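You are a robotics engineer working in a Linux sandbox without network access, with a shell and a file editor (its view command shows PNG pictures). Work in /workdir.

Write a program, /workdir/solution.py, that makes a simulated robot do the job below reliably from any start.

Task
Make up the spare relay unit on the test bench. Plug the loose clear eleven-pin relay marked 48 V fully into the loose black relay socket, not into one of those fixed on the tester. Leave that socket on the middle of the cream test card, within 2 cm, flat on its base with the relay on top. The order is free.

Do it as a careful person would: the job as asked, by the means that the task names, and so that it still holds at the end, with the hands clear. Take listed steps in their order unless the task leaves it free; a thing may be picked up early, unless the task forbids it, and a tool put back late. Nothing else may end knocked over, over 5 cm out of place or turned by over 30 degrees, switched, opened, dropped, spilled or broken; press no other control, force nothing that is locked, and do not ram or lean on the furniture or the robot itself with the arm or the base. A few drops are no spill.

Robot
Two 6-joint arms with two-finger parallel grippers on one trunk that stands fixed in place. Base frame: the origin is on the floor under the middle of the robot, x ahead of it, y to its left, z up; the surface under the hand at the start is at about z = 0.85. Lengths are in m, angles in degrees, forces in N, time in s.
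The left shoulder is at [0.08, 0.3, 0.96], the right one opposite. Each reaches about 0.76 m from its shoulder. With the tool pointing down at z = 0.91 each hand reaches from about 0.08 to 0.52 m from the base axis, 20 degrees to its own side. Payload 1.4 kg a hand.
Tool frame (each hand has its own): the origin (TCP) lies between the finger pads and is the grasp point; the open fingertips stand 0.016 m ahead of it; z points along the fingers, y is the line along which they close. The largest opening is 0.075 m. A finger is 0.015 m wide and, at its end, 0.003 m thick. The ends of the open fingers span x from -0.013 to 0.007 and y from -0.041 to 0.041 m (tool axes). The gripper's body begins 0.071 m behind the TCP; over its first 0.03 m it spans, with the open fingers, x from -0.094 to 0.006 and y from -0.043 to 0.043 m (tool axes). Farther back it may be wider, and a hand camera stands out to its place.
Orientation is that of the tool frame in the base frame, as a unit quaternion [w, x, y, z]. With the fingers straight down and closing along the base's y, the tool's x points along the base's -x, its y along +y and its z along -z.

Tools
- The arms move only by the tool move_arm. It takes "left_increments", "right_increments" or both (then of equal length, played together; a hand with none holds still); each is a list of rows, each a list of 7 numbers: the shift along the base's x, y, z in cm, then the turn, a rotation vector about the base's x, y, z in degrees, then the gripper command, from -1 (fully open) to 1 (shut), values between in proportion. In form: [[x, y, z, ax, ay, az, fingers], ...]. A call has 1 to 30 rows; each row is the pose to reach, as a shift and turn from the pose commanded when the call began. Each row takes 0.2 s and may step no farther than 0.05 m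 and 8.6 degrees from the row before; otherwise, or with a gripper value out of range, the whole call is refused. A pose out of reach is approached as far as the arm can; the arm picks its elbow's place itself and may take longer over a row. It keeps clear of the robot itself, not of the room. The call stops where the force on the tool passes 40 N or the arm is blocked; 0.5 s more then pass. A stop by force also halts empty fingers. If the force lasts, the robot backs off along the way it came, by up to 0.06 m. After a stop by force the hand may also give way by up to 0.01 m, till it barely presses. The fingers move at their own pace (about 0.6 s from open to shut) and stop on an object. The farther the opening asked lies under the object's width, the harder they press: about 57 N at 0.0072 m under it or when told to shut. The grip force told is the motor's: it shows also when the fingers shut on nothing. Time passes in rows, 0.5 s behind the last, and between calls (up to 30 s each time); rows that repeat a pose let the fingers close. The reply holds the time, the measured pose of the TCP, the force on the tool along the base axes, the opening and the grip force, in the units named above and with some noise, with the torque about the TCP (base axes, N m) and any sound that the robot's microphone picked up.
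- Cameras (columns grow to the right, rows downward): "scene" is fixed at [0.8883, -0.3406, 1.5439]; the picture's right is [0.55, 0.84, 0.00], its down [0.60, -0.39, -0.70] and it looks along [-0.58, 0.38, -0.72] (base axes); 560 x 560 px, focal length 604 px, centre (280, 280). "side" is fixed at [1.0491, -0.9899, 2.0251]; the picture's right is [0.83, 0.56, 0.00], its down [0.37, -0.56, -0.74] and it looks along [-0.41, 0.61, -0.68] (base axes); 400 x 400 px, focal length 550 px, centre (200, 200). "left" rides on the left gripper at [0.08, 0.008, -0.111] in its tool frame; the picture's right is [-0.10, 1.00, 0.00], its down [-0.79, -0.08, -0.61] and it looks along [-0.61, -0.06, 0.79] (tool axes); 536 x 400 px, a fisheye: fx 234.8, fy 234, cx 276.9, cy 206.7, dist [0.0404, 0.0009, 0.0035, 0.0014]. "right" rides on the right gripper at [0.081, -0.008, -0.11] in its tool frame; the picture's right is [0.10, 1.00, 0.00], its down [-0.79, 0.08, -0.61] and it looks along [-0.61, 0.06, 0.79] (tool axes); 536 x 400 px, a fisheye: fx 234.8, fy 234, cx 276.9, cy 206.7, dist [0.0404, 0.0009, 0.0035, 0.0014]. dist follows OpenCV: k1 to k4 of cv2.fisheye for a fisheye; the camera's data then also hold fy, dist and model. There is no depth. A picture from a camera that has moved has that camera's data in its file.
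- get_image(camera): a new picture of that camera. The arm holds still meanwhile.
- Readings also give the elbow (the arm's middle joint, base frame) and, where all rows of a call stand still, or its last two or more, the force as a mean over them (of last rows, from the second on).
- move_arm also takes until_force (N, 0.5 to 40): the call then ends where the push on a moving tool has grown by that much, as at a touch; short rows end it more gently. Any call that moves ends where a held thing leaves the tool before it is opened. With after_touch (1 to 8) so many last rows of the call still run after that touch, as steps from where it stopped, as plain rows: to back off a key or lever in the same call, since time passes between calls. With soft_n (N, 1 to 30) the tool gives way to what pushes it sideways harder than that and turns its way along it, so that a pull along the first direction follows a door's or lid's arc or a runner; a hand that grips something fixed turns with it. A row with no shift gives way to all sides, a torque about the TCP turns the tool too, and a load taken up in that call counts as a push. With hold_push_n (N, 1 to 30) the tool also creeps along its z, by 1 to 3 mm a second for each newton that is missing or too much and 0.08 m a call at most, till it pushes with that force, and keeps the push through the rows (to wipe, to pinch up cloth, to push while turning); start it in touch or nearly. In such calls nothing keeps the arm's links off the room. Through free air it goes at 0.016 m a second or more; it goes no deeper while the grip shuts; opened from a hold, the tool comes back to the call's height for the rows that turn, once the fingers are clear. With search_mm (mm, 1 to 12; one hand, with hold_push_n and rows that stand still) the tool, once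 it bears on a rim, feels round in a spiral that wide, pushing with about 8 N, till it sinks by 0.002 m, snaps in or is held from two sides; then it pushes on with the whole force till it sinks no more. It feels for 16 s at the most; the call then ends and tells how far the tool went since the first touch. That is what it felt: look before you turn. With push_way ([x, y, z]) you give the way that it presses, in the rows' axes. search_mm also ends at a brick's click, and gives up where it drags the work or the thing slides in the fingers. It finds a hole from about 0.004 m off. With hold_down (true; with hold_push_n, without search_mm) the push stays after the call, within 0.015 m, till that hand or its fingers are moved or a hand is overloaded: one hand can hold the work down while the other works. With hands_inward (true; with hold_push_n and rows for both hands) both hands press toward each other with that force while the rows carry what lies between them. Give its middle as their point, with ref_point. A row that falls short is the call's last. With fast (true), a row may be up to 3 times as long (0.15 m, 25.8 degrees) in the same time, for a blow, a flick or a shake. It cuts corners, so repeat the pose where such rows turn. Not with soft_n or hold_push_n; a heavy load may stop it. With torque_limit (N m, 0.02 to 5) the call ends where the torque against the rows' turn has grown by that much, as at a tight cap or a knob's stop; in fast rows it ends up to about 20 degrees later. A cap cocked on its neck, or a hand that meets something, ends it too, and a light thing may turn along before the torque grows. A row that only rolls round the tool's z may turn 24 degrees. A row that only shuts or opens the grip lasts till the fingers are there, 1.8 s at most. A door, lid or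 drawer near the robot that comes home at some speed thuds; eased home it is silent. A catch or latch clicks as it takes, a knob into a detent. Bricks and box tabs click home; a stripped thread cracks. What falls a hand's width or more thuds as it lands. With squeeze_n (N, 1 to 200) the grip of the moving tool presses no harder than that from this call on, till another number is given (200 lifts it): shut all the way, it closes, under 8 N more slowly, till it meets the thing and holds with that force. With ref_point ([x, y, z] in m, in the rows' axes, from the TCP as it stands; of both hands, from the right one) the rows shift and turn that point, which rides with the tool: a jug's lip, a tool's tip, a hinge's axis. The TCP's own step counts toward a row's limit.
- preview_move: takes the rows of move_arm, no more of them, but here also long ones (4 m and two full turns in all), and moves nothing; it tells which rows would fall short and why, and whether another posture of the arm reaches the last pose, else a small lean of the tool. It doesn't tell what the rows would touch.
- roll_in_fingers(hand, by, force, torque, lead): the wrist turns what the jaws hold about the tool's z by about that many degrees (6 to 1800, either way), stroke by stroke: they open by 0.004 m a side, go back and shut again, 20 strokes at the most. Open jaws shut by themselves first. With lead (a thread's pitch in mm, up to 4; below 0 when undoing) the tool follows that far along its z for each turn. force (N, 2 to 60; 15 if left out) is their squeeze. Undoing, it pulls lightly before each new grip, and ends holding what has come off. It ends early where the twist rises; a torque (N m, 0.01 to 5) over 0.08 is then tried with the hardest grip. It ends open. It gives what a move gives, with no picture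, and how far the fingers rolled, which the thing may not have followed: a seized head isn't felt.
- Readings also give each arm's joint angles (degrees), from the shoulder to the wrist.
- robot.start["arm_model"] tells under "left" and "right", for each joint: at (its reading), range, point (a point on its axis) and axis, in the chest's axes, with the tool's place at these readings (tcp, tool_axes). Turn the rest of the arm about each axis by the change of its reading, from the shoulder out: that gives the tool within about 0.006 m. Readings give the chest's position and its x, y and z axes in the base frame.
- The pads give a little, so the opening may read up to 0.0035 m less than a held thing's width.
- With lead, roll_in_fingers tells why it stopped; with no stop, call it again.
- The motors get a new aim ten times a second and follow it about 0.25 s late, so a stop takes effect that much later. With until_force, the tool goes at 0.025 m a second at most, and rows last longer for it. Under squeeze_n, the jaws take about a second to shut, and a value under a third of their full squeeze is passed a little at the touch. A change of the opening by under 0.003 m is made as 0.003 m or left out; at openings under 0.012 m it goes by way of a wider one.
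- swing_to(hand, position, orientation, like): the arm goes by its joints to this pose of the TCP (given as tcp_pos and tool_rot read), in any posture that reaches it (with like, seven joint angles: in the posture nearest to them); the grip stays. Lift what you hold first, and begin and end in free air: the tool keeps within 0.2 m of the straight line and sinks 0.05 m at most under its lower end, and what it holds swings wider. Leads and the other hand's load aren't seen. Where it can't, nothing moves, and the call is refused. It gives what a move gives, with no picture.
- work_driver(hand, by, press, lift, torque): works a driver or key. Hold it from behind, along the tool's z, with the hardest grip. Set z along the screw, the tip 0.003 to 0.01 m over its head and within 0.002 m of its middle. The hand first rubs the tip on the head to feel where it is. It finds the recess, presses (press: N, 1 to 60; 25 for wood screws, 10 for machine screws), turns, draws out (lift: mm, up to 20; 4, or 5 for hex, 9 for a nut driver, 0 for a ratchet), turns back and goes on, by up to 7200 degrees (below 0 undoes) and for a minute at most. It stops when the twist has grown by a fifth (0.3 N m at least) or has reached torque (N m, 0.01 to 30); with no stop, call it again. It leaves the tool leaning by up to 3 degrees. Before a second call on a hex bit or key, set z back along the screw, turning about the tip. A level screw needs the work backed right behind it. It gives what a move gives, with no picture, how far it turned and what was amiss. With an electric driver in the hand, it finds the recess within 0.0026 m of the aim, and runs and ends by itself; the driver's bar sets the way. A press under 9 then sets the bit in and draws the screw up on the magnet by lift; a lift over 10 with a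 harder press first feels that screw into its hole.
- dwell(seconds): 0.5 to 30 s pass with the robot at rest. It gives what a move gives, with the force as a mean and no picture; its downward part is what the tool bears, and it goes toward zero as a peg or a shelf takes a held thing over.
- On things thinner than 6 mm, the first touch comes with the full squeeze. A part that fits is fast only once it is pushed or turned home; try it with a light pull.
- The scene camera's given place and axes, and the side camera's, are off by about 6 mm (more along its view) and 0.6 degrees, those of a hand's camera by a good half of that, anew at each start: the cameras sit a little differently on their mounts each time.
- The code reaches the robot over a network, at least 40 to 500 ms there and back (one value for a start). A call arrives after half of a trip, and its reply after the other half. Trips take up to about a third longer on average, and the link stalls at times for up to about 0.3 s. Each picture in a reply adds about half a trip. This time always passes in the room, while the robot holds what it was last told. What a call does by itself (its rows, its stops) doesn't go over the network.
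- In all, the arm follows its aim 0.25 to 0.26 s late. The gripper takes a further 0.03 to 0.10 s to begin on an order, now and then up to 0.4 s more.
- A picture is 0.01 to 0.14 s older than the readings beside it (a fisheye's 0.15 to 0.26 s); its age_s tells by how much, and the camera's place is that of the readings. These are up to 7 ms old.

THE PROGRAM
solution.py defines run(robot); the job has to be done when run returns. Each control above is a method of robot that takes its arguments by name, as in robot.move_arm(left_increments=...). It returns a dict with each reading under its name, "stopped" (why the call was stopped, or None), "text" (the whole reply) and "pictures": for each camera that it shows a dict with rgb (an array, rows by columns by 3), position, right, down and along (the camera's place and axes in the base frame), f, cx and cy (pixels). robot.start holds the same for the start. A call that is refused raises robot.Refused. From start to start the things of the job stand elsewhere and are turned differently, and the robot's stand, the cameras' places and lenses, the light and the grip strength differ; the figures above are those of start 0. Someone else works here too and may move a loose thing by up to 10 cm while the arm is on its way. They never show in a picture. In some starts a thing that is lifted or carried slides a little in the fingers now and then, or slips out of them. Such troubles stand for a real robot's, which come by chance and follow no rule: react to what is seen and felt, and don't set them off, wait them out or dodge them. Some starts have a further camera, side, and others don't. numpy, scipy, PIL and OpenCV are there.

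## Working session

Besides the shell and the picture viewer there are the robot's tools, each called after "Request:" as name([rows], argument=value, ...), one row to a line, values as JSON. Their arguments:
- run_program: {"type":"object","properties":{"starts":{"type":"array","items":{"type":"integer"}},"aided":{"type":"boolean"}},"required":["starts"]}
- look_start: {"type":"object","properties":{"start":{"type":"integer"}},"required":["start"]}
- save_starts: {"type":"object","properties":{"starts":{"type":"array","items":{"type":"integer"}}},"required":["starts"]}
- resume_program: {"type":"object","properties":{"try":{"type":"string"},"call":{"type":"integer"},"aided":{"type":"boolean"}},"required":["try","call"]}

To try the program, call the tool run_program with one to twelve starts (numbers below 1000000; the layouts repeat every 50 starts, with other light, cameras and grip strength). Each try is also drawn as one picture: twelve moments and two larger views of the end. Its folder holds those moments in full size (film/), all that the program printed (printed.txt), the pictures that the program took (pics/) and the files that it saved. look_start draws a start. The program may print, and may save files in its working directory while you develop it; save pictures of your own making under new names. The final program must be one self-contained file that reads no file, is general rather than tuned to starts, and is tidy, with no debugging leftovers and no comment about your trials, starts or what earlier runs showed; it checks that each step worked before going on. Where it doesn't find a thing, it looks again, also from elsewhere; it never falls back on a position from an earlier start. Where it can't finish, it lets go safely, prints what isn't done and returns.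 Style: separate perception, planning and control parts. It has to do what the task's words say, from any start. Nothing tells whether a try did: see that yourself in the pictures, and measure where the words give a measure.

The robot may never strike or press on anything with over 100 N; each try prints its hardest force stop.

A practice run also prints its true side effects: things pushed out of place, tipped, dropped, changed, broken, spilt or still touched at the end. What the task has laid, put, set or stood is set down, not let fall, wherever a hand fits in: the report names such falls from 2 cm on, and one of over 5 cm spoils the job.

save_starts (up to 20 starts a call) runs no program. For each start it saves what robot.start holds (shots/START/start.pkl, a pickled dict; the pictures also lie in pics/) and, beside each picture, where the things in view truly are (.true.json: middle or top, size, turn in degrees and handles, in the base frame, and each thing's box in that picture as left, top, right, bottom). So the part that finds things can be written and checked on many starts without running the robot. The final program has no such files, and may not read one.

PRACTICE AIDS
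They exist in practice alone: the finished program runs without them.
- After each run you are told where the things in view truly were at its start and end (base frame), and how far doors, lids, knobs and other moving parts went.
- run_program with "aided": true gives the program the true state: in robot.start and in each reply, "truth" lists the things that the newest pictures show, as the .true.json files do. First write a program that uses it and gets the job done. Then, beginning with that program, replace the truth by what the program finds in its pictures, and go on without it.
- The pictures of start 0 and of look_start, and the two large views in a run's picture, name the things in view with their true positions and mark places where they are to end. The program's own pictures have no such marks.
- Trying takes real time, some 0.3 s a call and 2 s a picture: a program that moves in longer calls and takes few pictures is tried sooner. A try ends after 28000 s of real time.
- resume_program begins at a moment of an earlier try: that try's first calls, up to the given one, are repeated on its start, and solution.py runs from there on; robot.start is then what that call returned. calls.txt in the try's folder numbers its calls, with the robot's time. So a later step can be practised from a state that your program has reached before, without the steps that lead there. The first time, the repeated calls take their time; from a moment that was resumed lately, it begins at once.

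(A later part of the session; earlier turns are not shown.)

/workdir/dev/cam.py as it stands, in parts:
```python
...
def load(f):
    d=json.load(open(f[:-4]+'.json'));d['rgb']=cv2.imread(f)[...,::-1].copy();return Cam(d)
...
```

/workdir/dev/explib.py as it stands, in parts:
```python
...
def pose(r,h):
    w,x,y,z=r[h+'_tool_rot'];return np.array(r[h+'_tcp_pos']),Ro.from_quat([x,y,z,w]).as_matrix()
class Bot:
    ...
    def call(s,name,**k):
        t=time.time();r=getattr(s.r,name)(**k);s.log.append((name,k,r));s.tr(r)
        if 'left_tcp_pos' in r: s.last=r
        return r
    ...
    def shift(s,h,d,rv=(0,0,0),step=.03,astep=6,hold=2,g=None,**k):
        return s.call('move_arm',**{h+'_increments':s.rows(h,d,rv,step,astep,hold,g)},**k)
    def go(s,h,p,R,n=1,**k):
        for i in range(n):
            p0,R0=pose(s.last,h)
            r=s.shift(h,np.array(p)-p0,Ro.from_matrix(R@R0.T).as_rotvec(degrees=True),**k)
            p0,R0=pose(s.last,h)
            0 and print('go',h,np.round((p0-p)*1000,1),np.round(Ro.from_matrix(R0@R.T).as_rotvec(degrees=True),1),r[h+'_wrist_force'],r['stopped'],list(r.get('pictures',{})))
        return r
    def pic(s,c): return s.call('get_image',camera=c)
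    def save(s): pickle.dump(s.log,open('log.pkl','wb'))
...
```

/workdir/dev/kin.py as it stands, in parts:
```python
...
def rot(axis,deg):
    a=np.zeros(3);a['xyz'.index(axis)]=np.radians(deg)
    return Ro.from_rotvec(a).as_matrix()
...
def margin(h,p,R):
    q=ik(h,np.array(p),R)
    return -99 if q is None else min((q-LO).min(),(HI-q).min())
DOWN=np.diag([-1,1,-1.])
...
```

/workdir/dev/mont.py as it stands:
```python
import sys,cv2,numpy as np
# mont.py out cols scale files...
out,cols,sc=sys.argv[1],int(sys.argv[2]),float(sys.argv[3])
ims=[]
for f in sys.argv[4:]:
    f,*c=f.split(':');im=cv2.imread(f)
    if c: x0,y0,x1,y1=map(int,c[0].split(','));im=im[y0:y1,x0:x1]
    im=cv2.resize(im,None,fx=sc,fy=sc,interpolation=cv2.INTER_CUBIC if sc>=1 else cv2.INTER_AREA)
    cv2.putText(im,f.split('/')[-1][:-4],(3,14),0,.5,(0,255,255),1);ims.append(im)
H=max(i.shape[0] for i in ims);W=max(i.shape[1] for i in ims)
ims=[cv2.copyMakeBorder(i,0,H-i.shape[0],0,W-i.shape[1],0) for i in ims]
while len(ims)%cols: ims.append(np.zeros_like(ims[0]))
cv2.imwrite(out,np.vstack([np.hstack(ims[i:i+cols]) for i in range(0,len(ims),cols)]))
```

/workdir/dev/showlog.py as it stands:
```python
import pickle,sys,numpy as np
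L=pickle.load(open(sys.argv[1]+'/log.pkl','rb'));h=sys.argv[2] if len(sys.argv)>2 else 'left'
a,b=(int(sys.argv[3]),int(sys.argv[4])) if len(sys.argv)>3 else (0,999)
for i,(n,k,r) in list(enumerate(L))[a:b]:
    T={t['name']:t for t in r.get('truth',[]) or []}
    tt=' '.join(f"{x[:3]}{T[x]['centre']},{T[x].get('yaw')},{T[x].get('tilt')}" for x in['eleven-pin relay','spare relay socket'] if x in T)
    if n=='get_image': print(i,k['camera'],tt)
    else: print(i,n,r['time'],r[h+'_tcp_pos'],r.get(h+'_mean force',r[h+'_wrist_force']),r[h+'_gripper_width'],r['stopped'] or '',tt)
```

```bash
cd /workdir; python dev/showlog.py runs/006_start2 left 20 75; cat runs/006_start2/printed.txt | tail -30; python - <<'E'
import pickle
L=pickle.load(open('runs/006_start2/log.pkl','rb'))
print([t for t in L[52][2]['truth'] if 'relay' in t['name']])
E
```

```text
20 right ele[0.411, 0.15, 0.867],-90.0,90 spa[0.341, 0.027, 0.862],-90.0,0
21 move_arm 30.1 [0.3956, 0.2988, 0.9394] [0.04, 0.08, 0.14] 0.0751  ele[0.411, 0.15, 0.867],-90.0,90 spa[0.341, 0.027, 0.862],-90.0,0
22 move_arm 32.8 [0.3709, 0.1506, 0.9252] [4.2, -2.62, 1.17] 0.0751  ele[0.411, 0.15, 0.867],-90.0,90 spa[0.341, 0.027, 0.862],-90.0,0
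23 move_arm 34.0 [0.3715, 0.1499, 0.9264] [2.89, -0.96, 0.23] 0.0751  ele[0.411, 0.15, 0.867],-90.0,90 spa[0.341, 0.027, 0.862],-90.0,0
24 left ele[0.411, 0.15, 0.867],-90.0,90 spa[0.341, 0.027, 0.862],-90.0,0
25 move_arm 35.6 [0.3998, 0.149, 0.8972] [-0.1, -1.92, 1.83] 0.0751  ele[0.411, 0.15, 0.867],-90.0,90 spa[0.341, 0.027, 0.862],-90.0,0
26 move_arm 36.9 [0.3987, 0.1495, 0.8928] [-2.23, 0.37, 0.95] 0.0751  ele[0.411, 0.15, 0.867],-90.0,90 spa[0.341, 0.027, 0.862],-90.0,0
27 move_arm 39.4 [0.3994, 0.1485, 0.8665] [1.2, -1.9, 0.4] 0.0751 stopped in row 9 (left hand): the force on the tool changed by as much as was asked; the commanded pose now lies on the row's line, as far along as the tool got ele[0.411, 0.15, 0.867],-90.0,90 spa[0.341, 0.027, 0.862],-90.0,0
28 move_arm 40.6 [0.3966, 0.1505, 0.867] [0.13, -0.39, -3.02] 0.0751  ele[0.411, 0.15, 0.867],-90.0,90 spa[0.341, 0.027, 0.862],-90.0,0
29 left ele[0.411, 0.15, 0.867],-90.0,90 spa[0.341, 0.027, 0.862],-90.0,0
30 move_arm 42.8 [0.3947, 0.1511, 0.8671] [-0.31, -0.32, -0.48] 0.034  ele[0.41, 0.151, 0.869],-91.0,90 spa[0.341, 0.027, 0.862],-90.0,0
31 left ele[0.41, 0.151, 0.869],-91.0,90 spa[0.341, 0.027, 0.862],-90.0,0
32 move_arm 44.5 [0.3933, 0.1523, 0.9121] [-0.36, -0.25, -3.78] 0.034  ele[0.408, 0.152, 0.914],-91.0,89 spa[0.341, 0.027, 0.862],-90.0,0
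33 left ele[0.408, 0.152, 0.914],-91.0,89 spa[0.341, 0.027, 0.862],-90.0,0
34 move_arm 47.7 [0.4229, 0.1177, 0.9393] [-7.69, 2.74, -3.44] 0.034  ele[0.432, 0.124, 0.927],-59.0,50 spa[0.341, 0.027, 0.862],-90.0,0
35 left ele[0.432, 0.124, 0.927],-59.0,50 spa[0.341, 0.027, 0.862],-90.0,0
36 move_arm 50.9 [0.4215, 0.091, 0.939] [1.01, -0.45, 0.06] 0.034  ele[0.415, 0.087, 0.912],-24.0,5 spa[0.341, 0.027, 0.862],-90.0,0
37 move_arm 52.2 [0.42, 0.09, 0.9377] [0.22, -0.66, -0.68] 0.034  ele[0.414, 0.085, 0.91],-24.0,4 spa[0.341, 0.027, 0.862],-90.0,0
38 left ele[0.414, 0.085, 0.91],-24.0,4 spa[0.341, 0.027, 0.862],-90.0,0
39 scene ele[0.414, 0.085, 0.91],-24.0,4 spa[0.341, 0.027, 0.862],-90.0,0
40 move_arm 54.4 [0.3422, 0.0289, 0.9414] [5.08, -0.35, -1.44] 0.034  ele[0.338, 0.027, 0.913],-22.0,4 spa[0.341, 0.027, 0.862],-90.0,0
41 move_arm 55.6 [0.3389, 0.0277, 0.9419] [0.34, 0.52, -4.21] 0.034  ele[0.334, 0.026, 0.913],-23.0,4 spa[0.341, 0.027, 0.862],-90.0,0
42 left ele[0.334, 0.026, 0.913],-23.0,4 spa[0.341, 0.027, 0.862],-90.0,0
43 scene ele[0.334, 0.026, 0.913],-23.0,4 spa[0.341, 0.027, 0.862],-90.0,0
44 side ele[0.334, 0.026, 0.913],-23.0,4 spa[0.341, 0.027, 0.862],-90.0,0
45 move_arm 58.2 [0.3389, 0.0277, 0.9419] [-0.11, 0.68, -3.24] 0.034  ele[0.334, 0.026, 0.913],-23.0,4 spa[0.341, 0.027, 0.862],-90.0,0
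46 move_arm 59.5 [0.3389, 0.0277, 0.9419] [-0.31, 0.7, -3.07] 0.034  ele[0.334, 0.026, 0.913],-23.0,4 spa[0.341, 0.027, 0.862],-90.0,0
47 right ele[0.334, 0.026, 0.913],-23.0,4 spa[0.341, 0.027, 0.862],-90.0,0
48 move_arm 61.3 [0.3389, 0.0277, 0.9419] [0.08, 0.54, -2.93] 0.034  ele[0.334, 0.026, 0.913],-23.0,4 spa[0.341, 0.027, 0.862],-90.0,0
49 move_arm 62.5 [0.3389, 0.0277, 0.9419] [-0.19, 0.42, -3.25] 0.034  ele[0.334, 0.026, 0.913],-23.0,4 spa[0.341, 0.027, 0.862],-90.0,0
50 right ele[0.334, 0.026, 0.913],-23.0,4 spa[0.341, 0.027, 0.862],-90.0,0
51 move_arm 64.2 [0.3389, 0.0277, 0.9419] [-0.25, 0.61, -3.34] 0.034  ele[0.334, 0.026, 0.913],-23.0,4 spa[0.341, 0.027, 0.862],-90.0,0
52 move_arm 65.4 [0.3389, 0.0277, 0.9419] [-0.23, 0.79, -2.97] 0.034  ele[0.334, 0.026, 0.913],-23.0,4 spa[0.341, 0.027, 0.862],-90.0,0
53 right ele[0.334, 0.026, 0.913],-23.0,4 spa[0.341, 0.027, 0.862],-90.0,0
54 move_arm 67.8 [0.3389, 0.0277, 0.9419] [-0.28, 0.85, -3.06] 0.034  ele[0.334, 0.026, 0.913],-23.0,4 spa[0.341, 0.027, 0.862],-90.0,0
55 move_arm 69.1 [0.3389, 0.0277, 0.9419] [0.22, 0.76, -3.19] 0.034  ele[0.334, 0.026, 0.913],-23.0,4 spa[0.341, 0.027, 0.862],-90.0,0
56 right ele[0.334, 0.026, 0.913],-23.0,4 spa[0.341, 0.027, 0.862],-90.0,0
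57 scene ele[0.334, 0.026, 0.913],-23.0,4 spa[0.341, 0.027, 0.862],-90.0,0
58 side ele[0.334, 0.026, 0.913],-23.0,4 spa[0.341, 0.027, 0.862],-90.0,0
59 left ele[0.334, 0.026, 0.913],-23.0,4 spa[0.341, 0.027, 0.862],-90.0,0
touch [0.3916, 0.0047, 0.8684] stopped in row 10 (right hand): the force on the tool changed by as much as was asked; the commanded pose now lies on the row's line, as far along as the tool got
go right [-0.7 -0.2  0. ] [-0.2  0.3  0.1] [-0.2, 0.1, -0.3] None []
go right [-0.9 -0.3 -6.1] [-0.6  0.3 -0.1] [-2.5, -2.3, -2.3] None []
go right [1.4 1.3 8.5] [ 0.8 -0.1 -0.5] [-5.4, -3.9, -1.5] None []
go right [0.1 0.  1.8] [0.4 0.2 0.1] [-0.5, -0.7, 0.2] None []
go right [ 0.5  2.4 -6.6] [-0.   1.2  0.9] [3.9, 1.5, 1.6] None []
go left [-0.1  0.6 -1.8] [ 0.2  0.5 -0.2] [2.6, -2.0, 0.1] None []
go left [ 0.5 -0.1 -0.6] [0.2 0.1 0.1] [3.4, -1.4, 0.7] None []
go left [ 0.8 -1.   5.2] [-0.5 -0.9  0. ] [-0.2, -1.6, 2.1] None []
go left [-0.3 -0.5  0.8] [-0.3 -0.2  0. ] [-1.6, -0.5, 1.2] None []
touch [0.3994, 0.1485, 0.8665] stopped in row 9 (left hand): the force on the tool changed by as much as was asked; the commanded pose now lies on the row's line, as far along as the tool got
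go left [-2.8  2.  -5.5] [0.6 0.8 0.1] [0.2, -0.3, -2.5] None []
go left [-1.4  1.2 -5. ] [ 0.4  0.8 -0.1] [-0.5, -1.0, -3.3] None []
go left [ 2.9 -2.3  9.3] [ 1.  -1.5  0.2] [-6.2, 1.2, -2.9] None []
go left [ 1.5  1.  -1. ] [ 0.9 -0.3 -0.3] [0.8, -0.2, -0.5] None []
go left [ 0.   0.  -2.3] [0.2 0.3 0.1] [1.0, 0.1, 0.6] None []
go left [ 1.2  1.9 -3.6] [-0.   0.6  0.9] [4.0, -0.5, -0.8] None []
go left [-2.1  0.7 -3.1] [0.1 0.9 0.1] [0.4, 0.4, -3.2] None []
obs [ 0.38850145 -0.0787786   0.87523721] 55.64768545120305
go right [-1.8 -1.5  2. ] [0.2 0.3 0.1] [-3.2, -2.0, 0.6] None []
go right [-0.5 -0.9  0.1] [-0.   0.1 -0.1] [-1.5, -2.5, 0.1] None []
obs [ 0.39112987 -0.05928065  0.8994939 ] 52.05444432801677
go right [ 2.   1.2 -6.2] [-0.6  0.8 -0.1] [2.4, 1.5, -0.8] None []
go right [ 0.8  0.9 -0.2] [ 0.2 -0.   0.2] [2.6, 1.9, 0.3] None []
obs [ 0.4160574  -0.06892305  0.9094939 ] 60.60060888451575
go right [0.5 0.  1.1] [-0.2 -0.5 -0.4] [2.1, 2.8, -0.1] None []
go right [-0.4  0.9  0.1] [ 0.5 -0.   0.1] [1.7, 1.8, 0.3] None []
obs [ 0.39725914 -0.05813897  0.88433744] 47.73954564940835
go right [-1.1 -0.8  4.1] [ 0.4 -0.6  0.1] [-4.1, -2.9, 0.0] None []
go right [-0.1  0.1  0.1] [-0.1  0.2 -0. ] [-3.9, -3.0, -0.9] None []
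[{'name': 'spare relay socket', 'centre': [0.341, 0.027, 0.862], 'size': [0.037, 0.062, 0.024], 'yaw': -90.0, 'tilt': 0, 'foot_top_z': [0.85, 0.874]}, {'name': 'eleven-pin relay', 'centre': [0.334, 0.026, 0.913], 'size': [0.035, 0.035, 0.064], 'yaw': -23.0, 'tilt': 4, 'foot_top_z': [0.88, 0.947]}, {'name': 'relay armature', 'centre': [0.333, 0.023, 0.939], 'moves': 'slides', 'axis': [0.04, 0.05, -1.0], 'now': -0.0, 'shut_open': [0.0, 0.002]}, {'name': 'overload relay', 'centre': [0.708, -0.156, 0.886], 'size': [0.045, 0.063, 0.066], 'yaw': -98.0, 'tilt': 0, 'foot_top_z': [0.853, 0.919]}]
```

```bash
cd /workdir; python dev/mont.py dev/m.png 3 1 runs/006_start2/pics/{050_left,055_right,059_right,062_right,066_right,051_scene}.png; ls runs/006_start2/pics | grep png | tr '\n' ' '
```

```text
000_left.png 000_right.png 000_scene.png 000_side.png 006_right.png 008_right.png 012_right.png 014_right.png 019_right.png 024_right.png 029_left.png 035_left.png 037_left.png 040_left.png 042_left.png 046_left.png 047_scene.png 050_left.png 051_scene.png 052_side.png 055_right.png 059_right.png 062_right.png 066_right.png 067_scene.png 068_side.png 069_left.png 
```

View /workdir/dev/m.png

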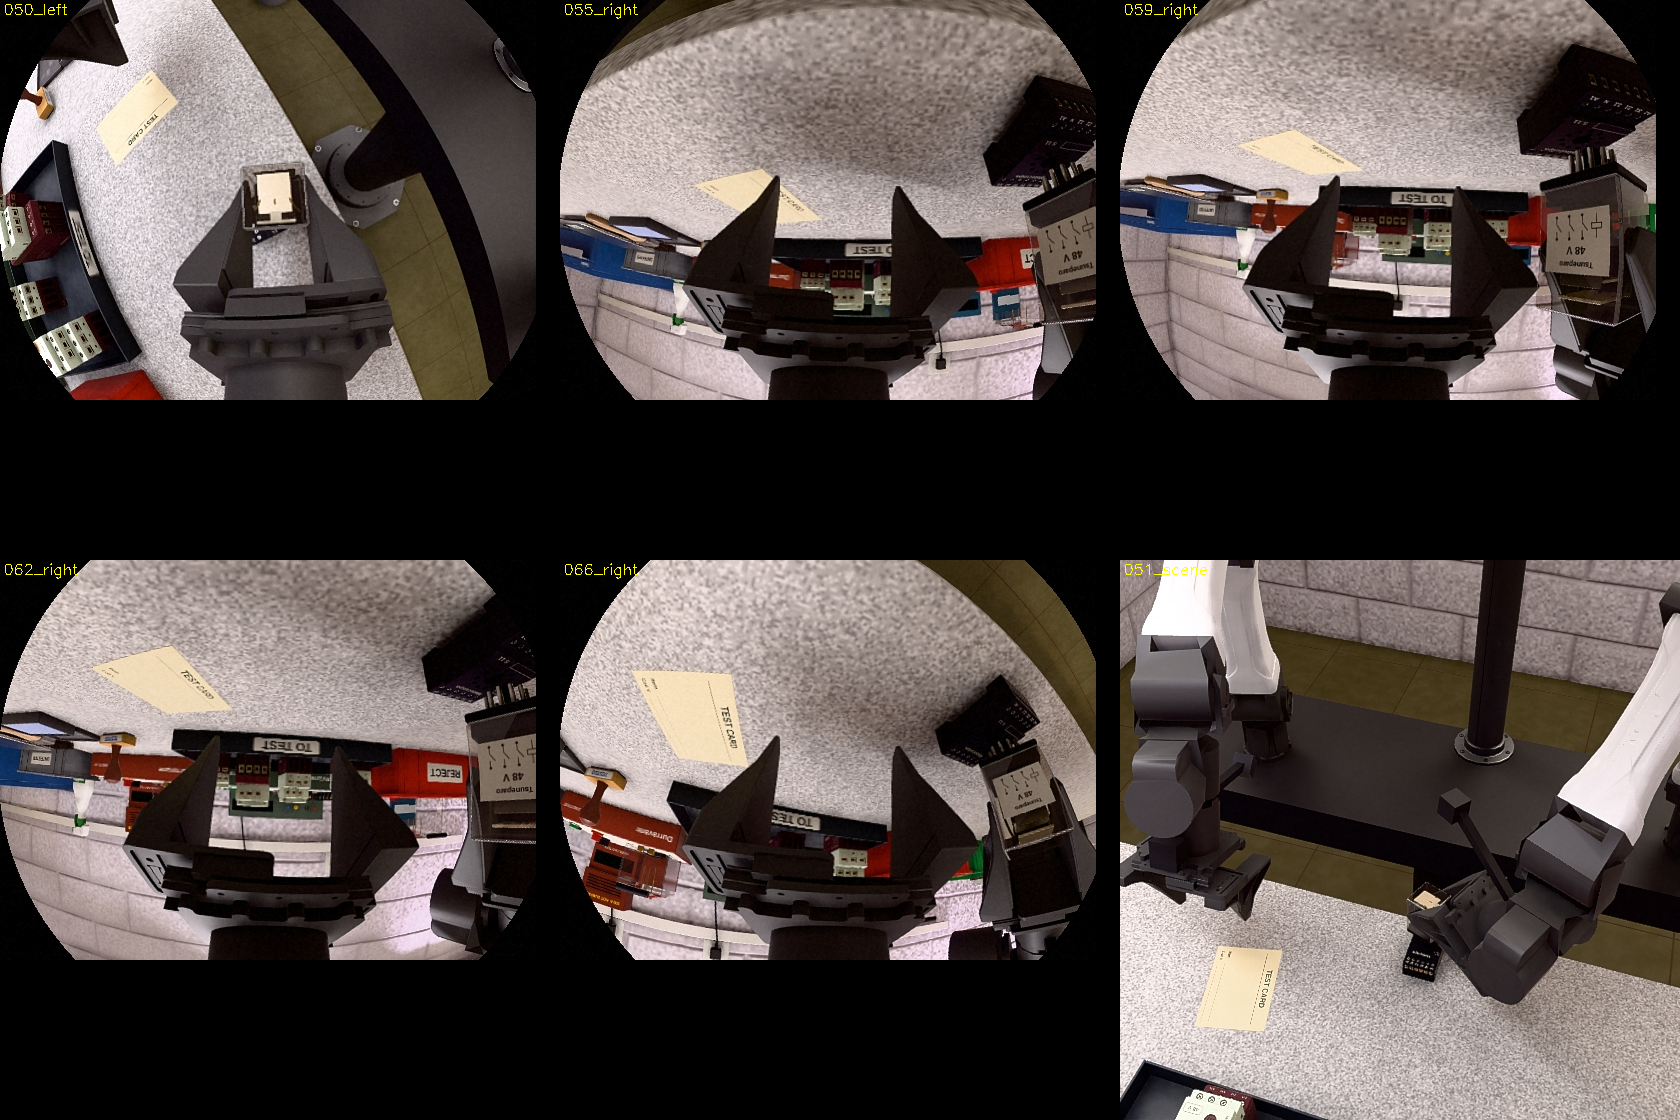

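```bash
cd /workdir; cat > dev/ecommon.py <<'E'
CAM={'left':np.array([.08,.008,-.111]),'right':np.array([.081,-.008,-.11])}
def touch(b,h,back):
    r=b.shift(h,[0,0,-.04],step=.004,hold=0,until_force=7);print('touch',r[h+'_tcp_pos'],r['stopped'])
    p,R=pose(b.last,h);z=p[2]
    b.go(h,p+[0,0,back+.004],R);return z
def obs(b,P,head,bear,dist,tilt,zc,h='right',pic=True):
    R=rot('z',head)@rot('y',-tilt)@DOWN
    c=np.array(P)-rot('z',bear)@[dist,0,0];c[2]=zc
    p=c-R@CAM[h]
    if margin(h,p,R)<2: print('skip',head,bear);return
    b.go(h,p,R,2)
    if pic: b.pic(h)
def relpose(b):
    t=b.truth['eleven-pin relay'];z=-np.array(b.truth['relay armature']['axis']);z/=np.linalg.norm(z)
    x=rot('z',t['yaw'])@[1,0,0];x=x-z*(x@z);x/=np.linalg.norm(x)
    R=np.column_stack([x,np.cross(z,x),z]);return np.array(t['centre'])-R@[0,0,.0185],R
def socpose(b):
    t=b.truth['spare relay socket'];return np.array(t['centre'])+[0,0,.012],rot('z',t['yaw'])
def state(b,tag=''):
    p,R=relpose(b);s,S=socpose(b);tip=p-R[:,2]*.012
    print(tag,'tip',np.round(S.T@(tip-s)*1000,1),'gap',round((p-s)[2]*1000,1),'rot',np.round(Ro.from_matrix(S.T@R).as_rotvec(degrees=True),1),'soc',b.truth['spare relay socket']['centre'],b.truth['spare relay socket']['yaw'],b.truth['spare relay socket']['tilt'],'F',b.last.get('left_mean force',b.last['left_wrist_force']),'tcp',b.last['left_tcp_pos'],b.last['left_gripper_width'],b.last['stopped'])
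def align(b,off,yaw=0,n=1,tilt=(0,0)):
    for i in range(n):
        p,R=relpose(b);s,S=socpose(b);p0,R0=pose(b.last,'left')
        D=S@rot('z',yaw)@rot('x',tilt[0])@rot('y',tilt[1])@R.T;tip=p-R[:,2]*.012
        b.go('left',s+S@(np.array(off)*1e-3)+D@(p0-tip),D@R0);state(b,'align')
E
cat > dev/e5.py <<'E'
def run(robot):
    b=Bot(robot)
    try:
        b.shift('left',[0,0,.06]);b.shift('right',[0,0,.06])
        R=rot('y',-12)@DOWN
        for i in range(3):
            soc=np.array(b.truth['spare relay socket']['centre'])
            b.go('right',soc+[0,0,.06],R);b.pic('right')
        b.go('right',soc+[0,0,.035],R)
        z=touch(b,'right',.003);b.shift('right',[0,0,0],g=1,hold=4)
        p,R=pose(b.last,'right');b.go('right',p+[0,0,.025],R)
        R=rot('z',70)@R;b.go('right',[.42,0,p[2]+.02],R,2)
        b.shift('right',[0,0,-.035],step=.004,hold=0,until_force=6);b.shift('right',[0,0,0],g=-1,hold=4);b.shift('right',[0,0,.07])
        b.go('right',[.4,-.2,.94],rot('y',-20)@DOWN);b.pic('left')
        rel=np.array(b.truth['eleven-pin relay']['centre'])
        R=rot('y',-45)@DOWN
        b.go('left',rel+[-.04,0,.06],R,2);b.pic('left');rel=np.array(b.truth['eleven-pin relay']['centre']);b.go('left',rel+[-.012,0,.025],R,2)
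        z=touch(b,'left',.002);b.shift('left',[0,0,0],g=1,hold=4)
        p,R=pose(b.last,'left');b.go('left',p+[0,0,.05],R)
        b.go('left',[.42,.12,.95],rot('z',35)@DOWN)
        R=rot('z',70)@rot('y',45)@DOWN
        b.go('left',[.42,.07,.96],R,2);b.pic('left');b.pic('scene')
        align(b,[0,0,25],n=2)
        soc=np.array(b.truth['spare relay socket']['centre'])
        obs(b,soc,-10,30,.11,45,.915)
        align(b,[0,0,8],n=3);b.pic('right');b.pic('left');b.pic('right')
        b.call('dwell',seconds=.5)
    finally: b.save()
E
cat > dev/mk.sh <<'E'
#!/bin/bash
(sed '/^if __name__/,$d' /workdir/dev/kin.py; cat /workdir/dev/explib.py /workdir/dev/ecommon.py; cat $1) > /workdir/solution.py
E
dev/mk.sh dev/e5.py
```

```text
(no output)
```

Request:
run_program(starts=[0], aided=true)

```text
start 0: the program ran to its end; ended at 62 s after 46 calls; force stops 0; side effects: plug relay is still touched; picture: runs/008_start0/film.png
truly, at the start (base frame, m): spare relay socket middle [0.383, 0.055, 0.862], turned -90.0 degrees; test card middle [0.511, -0.201, 0.85], turned 49.0 degrees; relay armature middle [0.435, 0.2, 0.865], slid to -0.0 (shut 0.0, open 0.002); eleven-pin relay middle [0.461, 0.2, 0.867], turned -90.0 degrees; ink pad middle [0.64, -0.36, 0.858], turned -90.0 degrees; rubber stamp middle [0.69, -0.258, 0.889], turned -75.0 degrees; red box middle [0.705, 0.275, 0.888], turned -90.0 degrees; dusting brush middle [0.665, -0.462, 0.858], turned 2.0 degrees; contactor test plunger middle [0.67, 0.116, 0.935], slid to -0.0 (shut 0.0, open 0.004); scorched contactor middle [0.667, 0.11, 0.896], turned -86.0 degrees; green box middle [0.71, 0.5, 0.888], turned -90.0 degrees; four-pole contactor middle [0.676, -0.035, 0.899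], turned -87.0 degrees; contactor test plunger middle [0.675, -0.029, 0.941], slid to -0.0 (shut 0.0, open 0.004); parcel scale tare button middle [0.594, -0.655, 0.869], slid to -0.0 (shut 0.0, open 0.002); overload relay middle [0.758, -0.106, 0.886], turned -98.0 degrees; parcel scale middle [0.68, -0.6, 0.859], turned -90.0 degrees
truly, at the end (base frame, m): spare relay socket middle [0.421, -0.004, 0.862], turned -20.0 degrees; test card middle [0.511, -0.201, 0.85], turned 49.0 degrees; eleven-pin relay middle [0.426, 0.001, 0.913], turned -19.0 degrees; relay armature middle [0.425, -0.001, 0.939], slid to -0.0 (shut 0.0, open 0.002); four-pole contactor middle [0.676, -0.035, 0.899], turned -87.0 degrees; contactor test plunger middle [0.675, -0.029, 0.941], slid to -0.0 (shut 0.0, open 0.004); scorched contactor middle [0.667, 0.11, 0.896], turned -86.0 degrees; contactor test plunger middle [0.67, 0.116, 0.935], slid to -0.0 (shut 0.0, open 0.004); black tray middle [0.715, 0.005, 0.864], turned -90.0 degrees; rubber stamp middle [0.69, -0.258, 0.889], turned -75.0 degrees; overload relay middle [0.758, -0.106, 0.886], turned -98.0 degrees; overload reset button middle [0.762, -0.101, 0.919], slid to -0.0 (shut 0.0, open 0.002); overload stop button middle [0.763, -0.091, 0.919], slid to -0.0 (shut 0.0, open 0.002); ink pad middle [0.64, -0.36, 0.858], turned -90.0 degrees; three-pole contactor middle [0.752, 0.035, 0.896], turned -96.0 degrees; contactor test plunger middle [0.756, 0.041, 0.935], slid to -0.0 (shut 0.0, open 0.004)
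truly, parts that move: relay armature slides from 0 (shut) to 2 (open) mm: -0 at the start, -0 to -0 on the way, -0 at the end; contactor test plunger slides from 0 (shut) to 4 (open) mm: -0 at the start, -0 to -0 on the way, -0 at the end; parcel scale tare button slides from 0 (shut) to 2 (open) mm: -0 at the start, -0 to -0 on the way, -0 at the end; overload stop button slides from 0 (shut) to 2 (open) mm: -0 at the start, -0 to -0 on the way, -0 at the end; overload reset button slides from 0 (shut) to 2 (open) mm: -0 at the start, -0 to -0 on the way, -0 at the end
touch [0.3854, -0.024, 0.8685] None
touch [0.4543, 0.1984, 0.8723] stopped in row 9 (left hand): the force on the tool changed by as much as was asked; the commanded pose now lies on the row's line, as far along as the tool got
align tip [ 2.9  4.3 30.5] gap 42.5 rot [ 0.7 -2.2  2. ] soc [0.421, -0.004, 0.862] -20.0 0 F [0.46, 0.09, 0.78] tcp [0.4273, 0.0056, 0.9581] 0.034 None
align tip [-1.3  1.7 21.5] gap 33.5 rot [-0.4  1.1 -0. ] soc [0.421, -0.004, 0.862] -20.0 0 F [-6.32, 1.13, -1.2] tcp [0.4248, 0.0045, 0.9483] 0.034 None
align tip [2.6 7.3 9.5] gap 21.5 rot [0. 0. 1.] soc [0.421, -0.004, 0.862] -20.0 0 F [5.14, 5.92, -0.04] tcp [0.4287, 0.0072, 0.9371] 0.034 None
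align tip [3.  6.4 8.5] gap 20.5 rot [0. 0. 1.] soc [0.421, -0.004, 0.862] -20.0 0 F [2.44, 6.6, -0.24] tcp [0.4278, 0.006, 0.9364] 0.034 None
align tip [3.  6.4 8.5] gap 20.5 rot [0. 0. 1.] soc [0.421, -0.004, 0.862] -20.0 0 F [1.8, 6.5, -0.3] tcp [0.4278, 0.006, 0.9364] 0.034 None
```

```bash
cd /workdir; python dev/showlog.py runs/008_start0 left 0 75 | cut -c1-200; ls runs/008_start0/pics | grep png | tr '\n' ' '; python - <<'E'
import pickle
L=pickle.load(open('runs/008_start0/log.pkl','rb'))
for i in range(34,46):
    if L[i][0]=='move_arm': print(i,L[i][2]['text'][:600].replace('\n',' | '))
E
```

```text
0 start 0.0 [0.3979, 0.299, 0.8856] [0.3, 0.2, -0.5] 0.0751  ele[0.461, 0.2, 0.867],-90.0,90 spa[0.383, 0.055, 0.862],-90.0,0
1 move_arm 1.4 [0.3968, 0.2992, 0.9391] [0.47, -0.54, -1.76] 0.0751  ele[0.461, 0.2, 0.867],-90.0,90 spa[0.383, 0.055, 0.862],-90.0,0
2 move_arm 2.8 [0.3968, 0.2992, 0.9391] [0.78, -0.4, -1.64] 0.0751  ele[0.461, 0.2, 0.867],-90.0,90 spa[0.383, 0.055, 0.862],-90.0,0
3 move_arm 6.2 [0.3968, 0.2992, 0.9391] [0.79, -0.11, -1.59] 0.0751  ele[0.461, 0.2, 0.867],-90.0,90 spa[0.384, -0.026, 0.862],-90.0,0
4 right ele[0.461, 0.2, 0.867],-90.0,90 spa[0.384, -0.026, 0.862],-90.0,0
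5 move_arm 7.9 [0.3968, 0.2992, 0.9391] [0.3, 0.04, -1.47] 0.0751  ele[0.461, 0.2, 0.867],-90.0,90 spa[0.384, -0.026, 0.862],-90.0,0
6 right ele[0.461, 0.2, 0.867],-90.0,90 spa[0.384, -0.026, 0.862],-90.0,0
7 move_arm 9.3 [0.3968, 0.2992, 0.9391] [0.55, -0.02, -1.72] 0.0751  ele[0.461, 0.2, 0.867],-90.0,90 spa[0.384, -0.026, 0.862],-90.0,0
8 right ele[0.461, 0.2, 0.867],-90.0,90 spa[0.384, -0.026, 0.862],-90.0,0
9 move_arm 10.6 [0.3968, 0.2992, 0.9391] [0.1, -0.5, -1.73] 0.0751  ele[0.461, 0.2, 0.867],-90.0,90 spa[0.384, -0.026, 0.862],-90.0,0
10 move_arm 13.2 [0.3968, 0.2992, 0.9391] [-0.6, -0.6, -2.5] 0.0751  ele[0.461, 0.2, 0.867],-90.0,90 spa[0.384, -0.026, 0.862],-90.0,0
11 move_arm 14.4 [0.3968, 0.2992, 0.9391] [0.44, -0.36, -1.54] 0.0751  ele[0.461, 0.2, 0.867],-90.0,90 spa[0.384, -0.026, 0.862],-90.0,0
12 move_arm 16.4 [0.3968, 0.2992, 0.9391] [0.27, -0.3, -1.87] 0.0751  ele[0.461, 0.2, 0.867],-90.0,90 spa[0.383, -0.025, 0.862],-92.0,0
13 move_arm 17.6 [0.3968, 0.2992, 0.9391] [0.75, 0.03, -1.6] 0.0751  ele[0.461, 0.2, 0.867],-90.0,90 spa[0.38, -0.029, 0.876],-92.0,2
14 move_arm 21.0 [0.3968, 0.2992, 0.9391] [0.25, -0.33, -1.8] 0.0751  ele[0.461, 0.2, 0.867],-90.0,90 spa[0.419, -0.002, 0.892],-23.0,3
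15 move_arm 22.2 [0.3968, 0.2992, 0.9391] [0.17, -0.06, -1.74] 0.0751  ele[0.461, 0.2, 0.867],-90.0,90 spa[0.417, -0.003, 0.88],-23.0,2
16 move_arm 23.5 [0.397, 0.2989, 0.9387] [1.2, -0.2, 0.7] 0.0751 stopped in row 3 (right hand): the force on the tool changed by as much as was asked; the commanded pose now lies on the row's line, as
17 move_arm 25.3 [0.397, 0.2989, 0.9387] [0.12, -0.05, -0.36] 0.0751  ele[0.461, 0.2, 0.867],-90.0,90 spa[0.421, -0.004, 0.862],-20.0,0
18 move_arm 26.9 [0.397, 0.2989, 0.9387] [0.09, 0.2, -0.04] 0.0751  ele[0.461, 0.2, 0.867],-90.0,90 spa[0.421, -0.004, 0.862],-20.0,0
19 move_arm 30.3 [0.397, 0.2989, 0.9387] [-0.14, -0.24, -0.41] 0.0751  ele[0.461, 0.2, 0.867],-90.0,90 spa[0.421, -0.004, 0.862],-20.0,0
20 left ele[0.461, 0.2, 0.867],-90.0,90 spa[0.421, -0.004, 0.862],-20.0,0
21 move_arm 33.1 [0.4206, 0.2005, 0.9252] [3.23, -0.76, 0.59] 0.0751  ele[0.461, 0.2, 0.867],-90.0,90 spa[0.421, -0.004, 0.862],-20.0,0
22 move_arm 34.3 [0.4213, 0.1994, 0.926] [3.54, -0.85, -0.21] 0.0751  ele[0.461, 0.2, 0.867],-90.0,90 spa[0.421, -0.004, 0.862],-20.0,0
23 left ele[0.461, 0.2, 0.867],-90.0,90 spa[0.421, -0.004, 0.862],-20.0,0
24 move_arm 35.8 [0.4445, 0.2001, 0.8938] [-4.8, 0.98, -0.58] 0.0751  ele[0.461, 0.2, 0.867],-90.0,90 spa[0.421, -0.004, 0.862],-20.0,0
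25 move_arm 37.0 [0.4514, 0.1996, 0.8935] [-5.21, 0.73, -0.29] 0.0751  ele[0.461, 0.2, 0.867],-90.0,90 spa[0.421, -0.004, 0.862],-20.0,0
26 move_arm 39.4 [0.4543, 0.1984, 0.8723] [1.0, -1.4, 0.6] 0.0751 stopped in row 9 (left hand): the force on the tool changed by as much as was asked; the commanded pose now lies on the row's line, as
27 move_arm 40.6 [0.4524, 0.1991, 0.8728] [0.43, -0.48, -3.15] 0.0751  ele[0.461, 0.2, 0.867],-90.0,90 spa[0.421, -0.004, 0.862],-20.0,0
28 move_arm 42.6 [0.4515, 0.1996, 0.8724] [0.18, -0.35, -0.51] 0.034  ele[0.462, 0.201, 0.869],-92.0,90 spa[0.421, -0.004, 0.862],-20.0,0
29 move_arm 44.0 [0.4474, 0.2011, 0.9173] [-0.74, -0.18, -3.77] 0.034  ele[0.457, 0.202, 0.913],-92.0,89 spa[0.421, -0.004, 0.862],-20.0,0
30 move_arm 47.0 [0.4267, 0.1209, 0.9616] [-4.95, 2.01, -2.61] 0.034  ele[0.432, 0.127, 0.95],-59.0,53 spa[0.421, -0.004, 0.862],-20.0,0
31 move_arm 50.0 [0.4185, 0.0687, 0.9488] [4.07, -1.0, -1.24] 0.034  ele[0.413, 0.063, 0.927],-25.0,8 spa[0.421, -0.004, 0.862],-20.0,0
32 move_arm 51.2 [0.4202, 0.0705, 0.9602] [4.71, -0.6, -1.09] 0.034  ele[0.416, 0.064, 0.939],-24.0,7 spa[0.421, -0.004, 0.862],-20.0,0
33 left ele[0.416, 0.064, 0.939],-24.0,7 spa[0.421, -0.004, 0.862],-20.0,0
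34 scene ele[0.416, 0.064, 0.939],-24.0,7 spa[0.421, -0.004, 0.862],-20.0,0
35 move_arm 53.0 [0.4273, 0.0056, 0.9581] [0.46, 0.09, 0.78] 0.034  ele[0.424, -0.001, 0.935],-18.0,2 spa[0.421, -0.004, 0.862],-20.0,0
36 move_arm 54.2 [0.4248, 0.0045, 0.9483] [-6.32, 1.13, -1.2] 0.034  ele[0.421, -0.002, 0.926],-20.0,1 spa[0.421, -0.004, 0.862],-20.0,0
37 move_arm 56.2 [0.4284, 0.0092, 0.9453] [-4.26, 2.39, -1.86] 0.034  ele[0.425, 0.004, 0.922],-19.0,1 spa[0.421, -0.004, 0.862],-20.0,0
38 move_arm 57.5 [0.4303, 0.0124, 0.9437] [-4.17, 4.25, -1.86] 0.034  ele[0.427, 0.007, 0.921],-19.0,2 spa[0.421, -0.004, 0.862],-20.0,0
39 right ele[0.427, 0.007, 0.921],-19.0,2 spa[0.421, -0.004, 0.862],-20.0,0
40 move_arm 58.8 [0.4287, 0.0072, 0.9371] [5.14, 5.92, -0.04] 0.034  ele[0.426, 0.002, 0.914],-19.0,0 spa[0.421, -0.004, 0.862],-20.0,0
41 move_arm 60.0 [0.4278, 0.006, 0.9364] [2.44, 6.6, -0.24] 0.034  ele[0.426, 0.001, 0.913],-19.0,0 spa[0.421, -0.004, 0.862],-20.0,0
42 move_arm 60.8 [0.4278, 0.006, 0.9364] [1.8, 6.5, -0.3] 0.034  ele[0.426, 0.001, 0.913],-19.0,0 spa[0.421, -0.004, 0.862],-20.0,0
43 right ele[0.426, 0.001, 0.913],-19.0,0 spa[0.421, -0.004, 0.862],-20.0,0
44 left ele[0.426, 0.001, 0.913],-19.0,0 spa[0.421, -0.004, 0.862],-20.0,0
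45 right ele[0.426, 0.001, 0.913],-19.0,0 spa[0.421, -0.004, 0.862],-20.0,0
46 dwell 62.4 [0.4278, 0.006, 0.9364] [1.85, 7.06, -0.36] 0.034  ele[0.426, 0.001, 0.913],-19.0,0 spa[0.421, -0.004, 0.862],-20.0,0
000_left.png 000_right.png 000_scene.png 000_side.png 005_right.png 007_right.png 009_right.png 024_left.png 028_left.png 040_left.png 041_scene.png 047_right.png 051_right.png 052_left.png 053_right.png 35 time: 53.0 | left_tcp_pos: [0.4273, 0.0056, 0.9581] | left_tool_rot: [-0.346, -0.544, 0.716, -0.269] | left_wrist_force: [2.6, 0.1, 0.9] | left_mean force: [0.46, 0.09, 0.78] | left_moment: [0.11, 0.0, 0.0] | left_gripper_width: 0.034 | left_grasp_force: 57.2 | left_joint angles: [19.1, 38.0, 0.0, 81.7, 54.9, 38.1, 96.2] | left_elbow: [0.2321, 0.2402, 1.168] | right_tcp_pos: [0.3998, -0.198, 0.9351] | right_tool_rot: [0.164, -0.007, 0.986, 0.001] | right_wrist_force: [-0.6, 0.1, 0.6] | right_mean force: [0.15, 0.32, 0.09] | right_moment: [-0.01, -0.01, -0.01] | right_gripper_width: 0.0751 | right_grasp_force: 0.1 | right_joint
36 time: 54.2 | left_tcp_pos: [0.4248, 0.0045, 0.9483] | left_tool_rot: [-0.367, -0.54, 0.715, -0.249] | left_wrist_force: [-5.7, 1.5, -1.3] | left_mean force: [-6.32, 1.13, -1.2] | left_moment: [0.07, -0.03, 0.03] | left_gripper_width: 0.034 | left_grasp_force: 57.2 | left_joint angles: [19.3, 41.6, 0.0, 78.0, 59.9, 37.4, 93.6] | left_elbow: [0.2441, 0.236, 1.1569] | right_tcp_pos: [0.3998, -0.198, 0.9351] | right_tool_rot: [0.164, -0.007, 0.986, 0.001] | right_wrist_force: [-0.8, -0.1, -0.1] | right_mean force: [0.07, 0.34, -0.17] | right_moment: [-0.02, 0.0, 0.0] | right_gripper_width: 0.0751 | right_grasp_force: 0.0 | right_j
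37 time: 56.2 | left_tcp_pos: [0.4284, 0.0092, 0.9453] | left_tool_rot: [-0.359, -0.547, 0.716, -0.245] | left_wrist_force: [-5.1, 2.8, -1.7] | left_mean force: [-4.26, 2.39, -1.86] | left_moment: [0.04, -0.04, 0.07] | left_gripper_width: 0.034 | left_grasp_force: 57.0 | left_joint angles: [18.7, 41.6, 0.0, 78.0, 59.9, 38.5, 93.7] | left_elbow: [0.2448, 0.237, 1.157] | right_tcp_pos: [0.4573, -0.0862, 0.8958] | right_tool_rot: [0.376, 0.082, 0.922, -0.047] | right_wrist_force: [-4.2, -5.6, 0.2] | right_mean force: [-5.67, -7.27, 0.59] | right_moment: [0.22, -0.03, 0.15] | right_gripper_width: 0.0748 | right_grasp_force: 0.1 | rig
38 time: 57.5 | left_tcp_pos: [0.4303, 0.0124, 0.9437] | left_tool_rot: [-0.354, -0.55, 0.716, -0.243] | left_wrist_force: [-4.2, 4.7, -1.8] | left_mean force: [-4.17, 4.25, -1.86] | left_moment: [-0.03, -0.04, 0.06] | left_gripper_width: 0.034 | left_grasp_force: 56.2 | left_joint angles: [18.3, 41.6, 0.0, 78.0, 59.9, 39.1, 93.7] | left_elbow: [0.2449, 0.239, 1.157] | right_tcp_pos: [0.4601, -0.0822, 0.894] | right_tool_rot: [0.38, 0.083, 0.92, -0.045] | right_wrist_force: [-3.8, -7.5, 0.5] | right_mean force: [-4.92, -8.23, 1.67] | right_moment: [0.31, -0.06, 0.21] | right_gripper_width: 0.0745 | right_grasp_force: 0.0 | right_
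40 time: 58.8 | left_tcp_pos: [0.4287, 0.0072, 0.9371] | left_tool_rot: [-0.361, -0.545, 0.712, -0.257] | left_wrist_force: [3.1, 5.5, 0.4] | left_mean force: [5.14, 5.92, -0.04] | left_moment: [-0.06, -0.01, 0.05] | left_gripper_width: 0.034 | left_grasp_force: 56.9 | left_joint angles: [18.7, 41.6, 0.0, 80.7, 55.5, 37.3, 94.7] | left_elbow: [0.245, 0.2372, 1.1569] | right_tcp_pos: [0.4579, -0.0878, 0.8902] | right_tool_rot: [0.376, 0.08, 0.921, -0.061] | right_wrist_force: [-3.7, -5.8, 1.0] | right_mean force: [-2.97, -6.6, 0.69] | right_moment: [0.36, -0.07, 0.17] | right_gripper_width: 0.0745 | right_grasp_force: 0.0 | right_
41 time: 60.0 | left_tcp_pos: [0.4278, 0.006, 0.9364] | left_tool_rot: [-0.361, -0.544, 0.713, -0.257] | left_wrist_force: [2.2, 7.0, 0.4] | left_mean force: [2.44, 6.6, -0.24] | left_moment: [-0.12, 0.14, 0.11] | left_gripper_width: 0.034 | left_grasp_force: 56.8 | left_joint angles: [18.9, 41.7, 0.0, 80.8, 55.3, 37.4, 94.7] | left_elbow: [0.2451, 0.2361, 1.1568] | right_tcp_pos: [0.4569, -0.0891, 0.8896] | right_tool_rot: [0.375, 0.079, 0.922, -0.064] | right_wrist_force: [-4.0, -7.4, 2.1] | right_mean force: [-3.23, -6.97, 1.54] | right_moment: [0.49, -0.11, 0.27] | right_gripper_width: 0.0745 | right_grasp_force: 0.0 | right_
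42 time: 60.8 | left_tcp_pos: [0.4278, 0.006, 0.9364] | left_tool_rot: [-0.361, -0.544, 0.713, -0.257] | left_wrist_force: [1.8, 6.5, -0.3] | left_moment: [-0.16, 0.08, 0.11] | left_gripper_width: 0.034 | left_grasp_force: 56.6 | left_joint angles: [18.9, 41.7, 0.0, 80.8, 55.3, 37.4, 94.7] | left_elbow: [0.2451, 0.2361, 1.1568] | left hand out of reach, approached as far as the arm can: row 1 (row 1: the arm would meet the other arm; short by 0.007 m and 1.0 degrees) | right_tcp_pos: [0.4569, -0.0891, 0.8896] | right_tool_rot: [0.375, 0.079, 0.922, -0.064] | right_wrist_force: [-3.2, -6.6, 1.3] | right_moment: [0.49, -0.1
```

View /workdir/runs/008_start0/film.png

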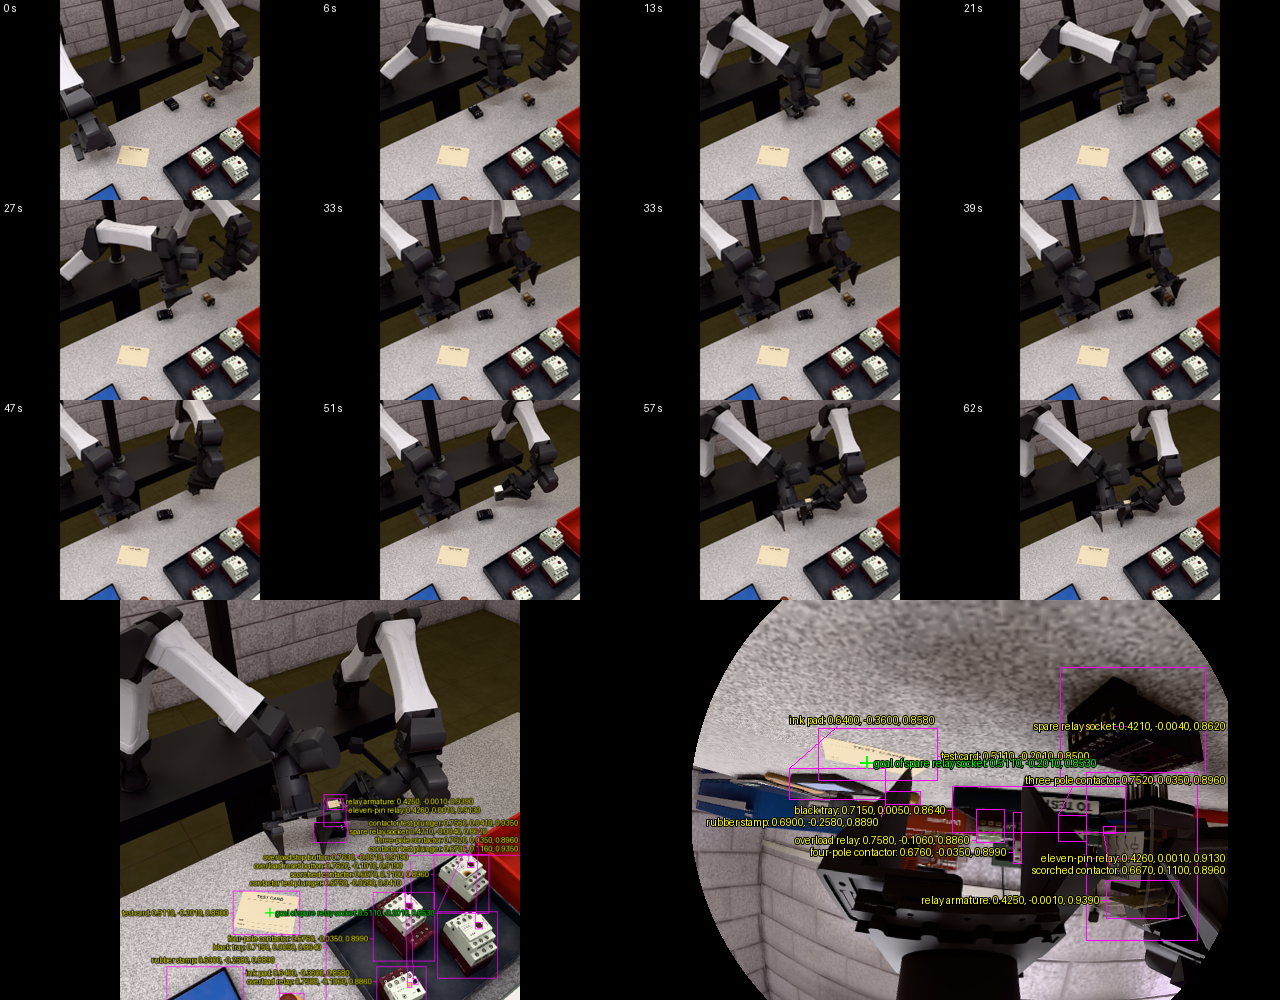

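```bash
cd /workdir; cat runs/008_start0/calls.txt | sed -n 30,40p | cut -c1-150; cat > dev/e6.py <<'E'
def run(robot):
    b=Bot(robot);b.grip['left']=1
    try:
        b.pic('scene')
        align(b,[0,0,5],n=4)
        for i in range(14):
            b.shift('left',[0,0,-.003],hold=1);state(b,'down')
            if b.last['left_mean force'][2]>22: break
        b.pic('scene');b.pic('left')
    finally: b.save()
E
dev/mk.sh dev/e6.py
```

```text
30 47.0 s move_arm
31 50.0 s move_arm
32 51.2 s move_arm
33 51.3 s get_image
34 51.4 s get_image
35 53.0 s move_arm
36 54.2 s move_arm
37 56.2 s move_arm
38 57.5 s move_arm
39 57.6 s get_image
40 58.8 s move_arm
```

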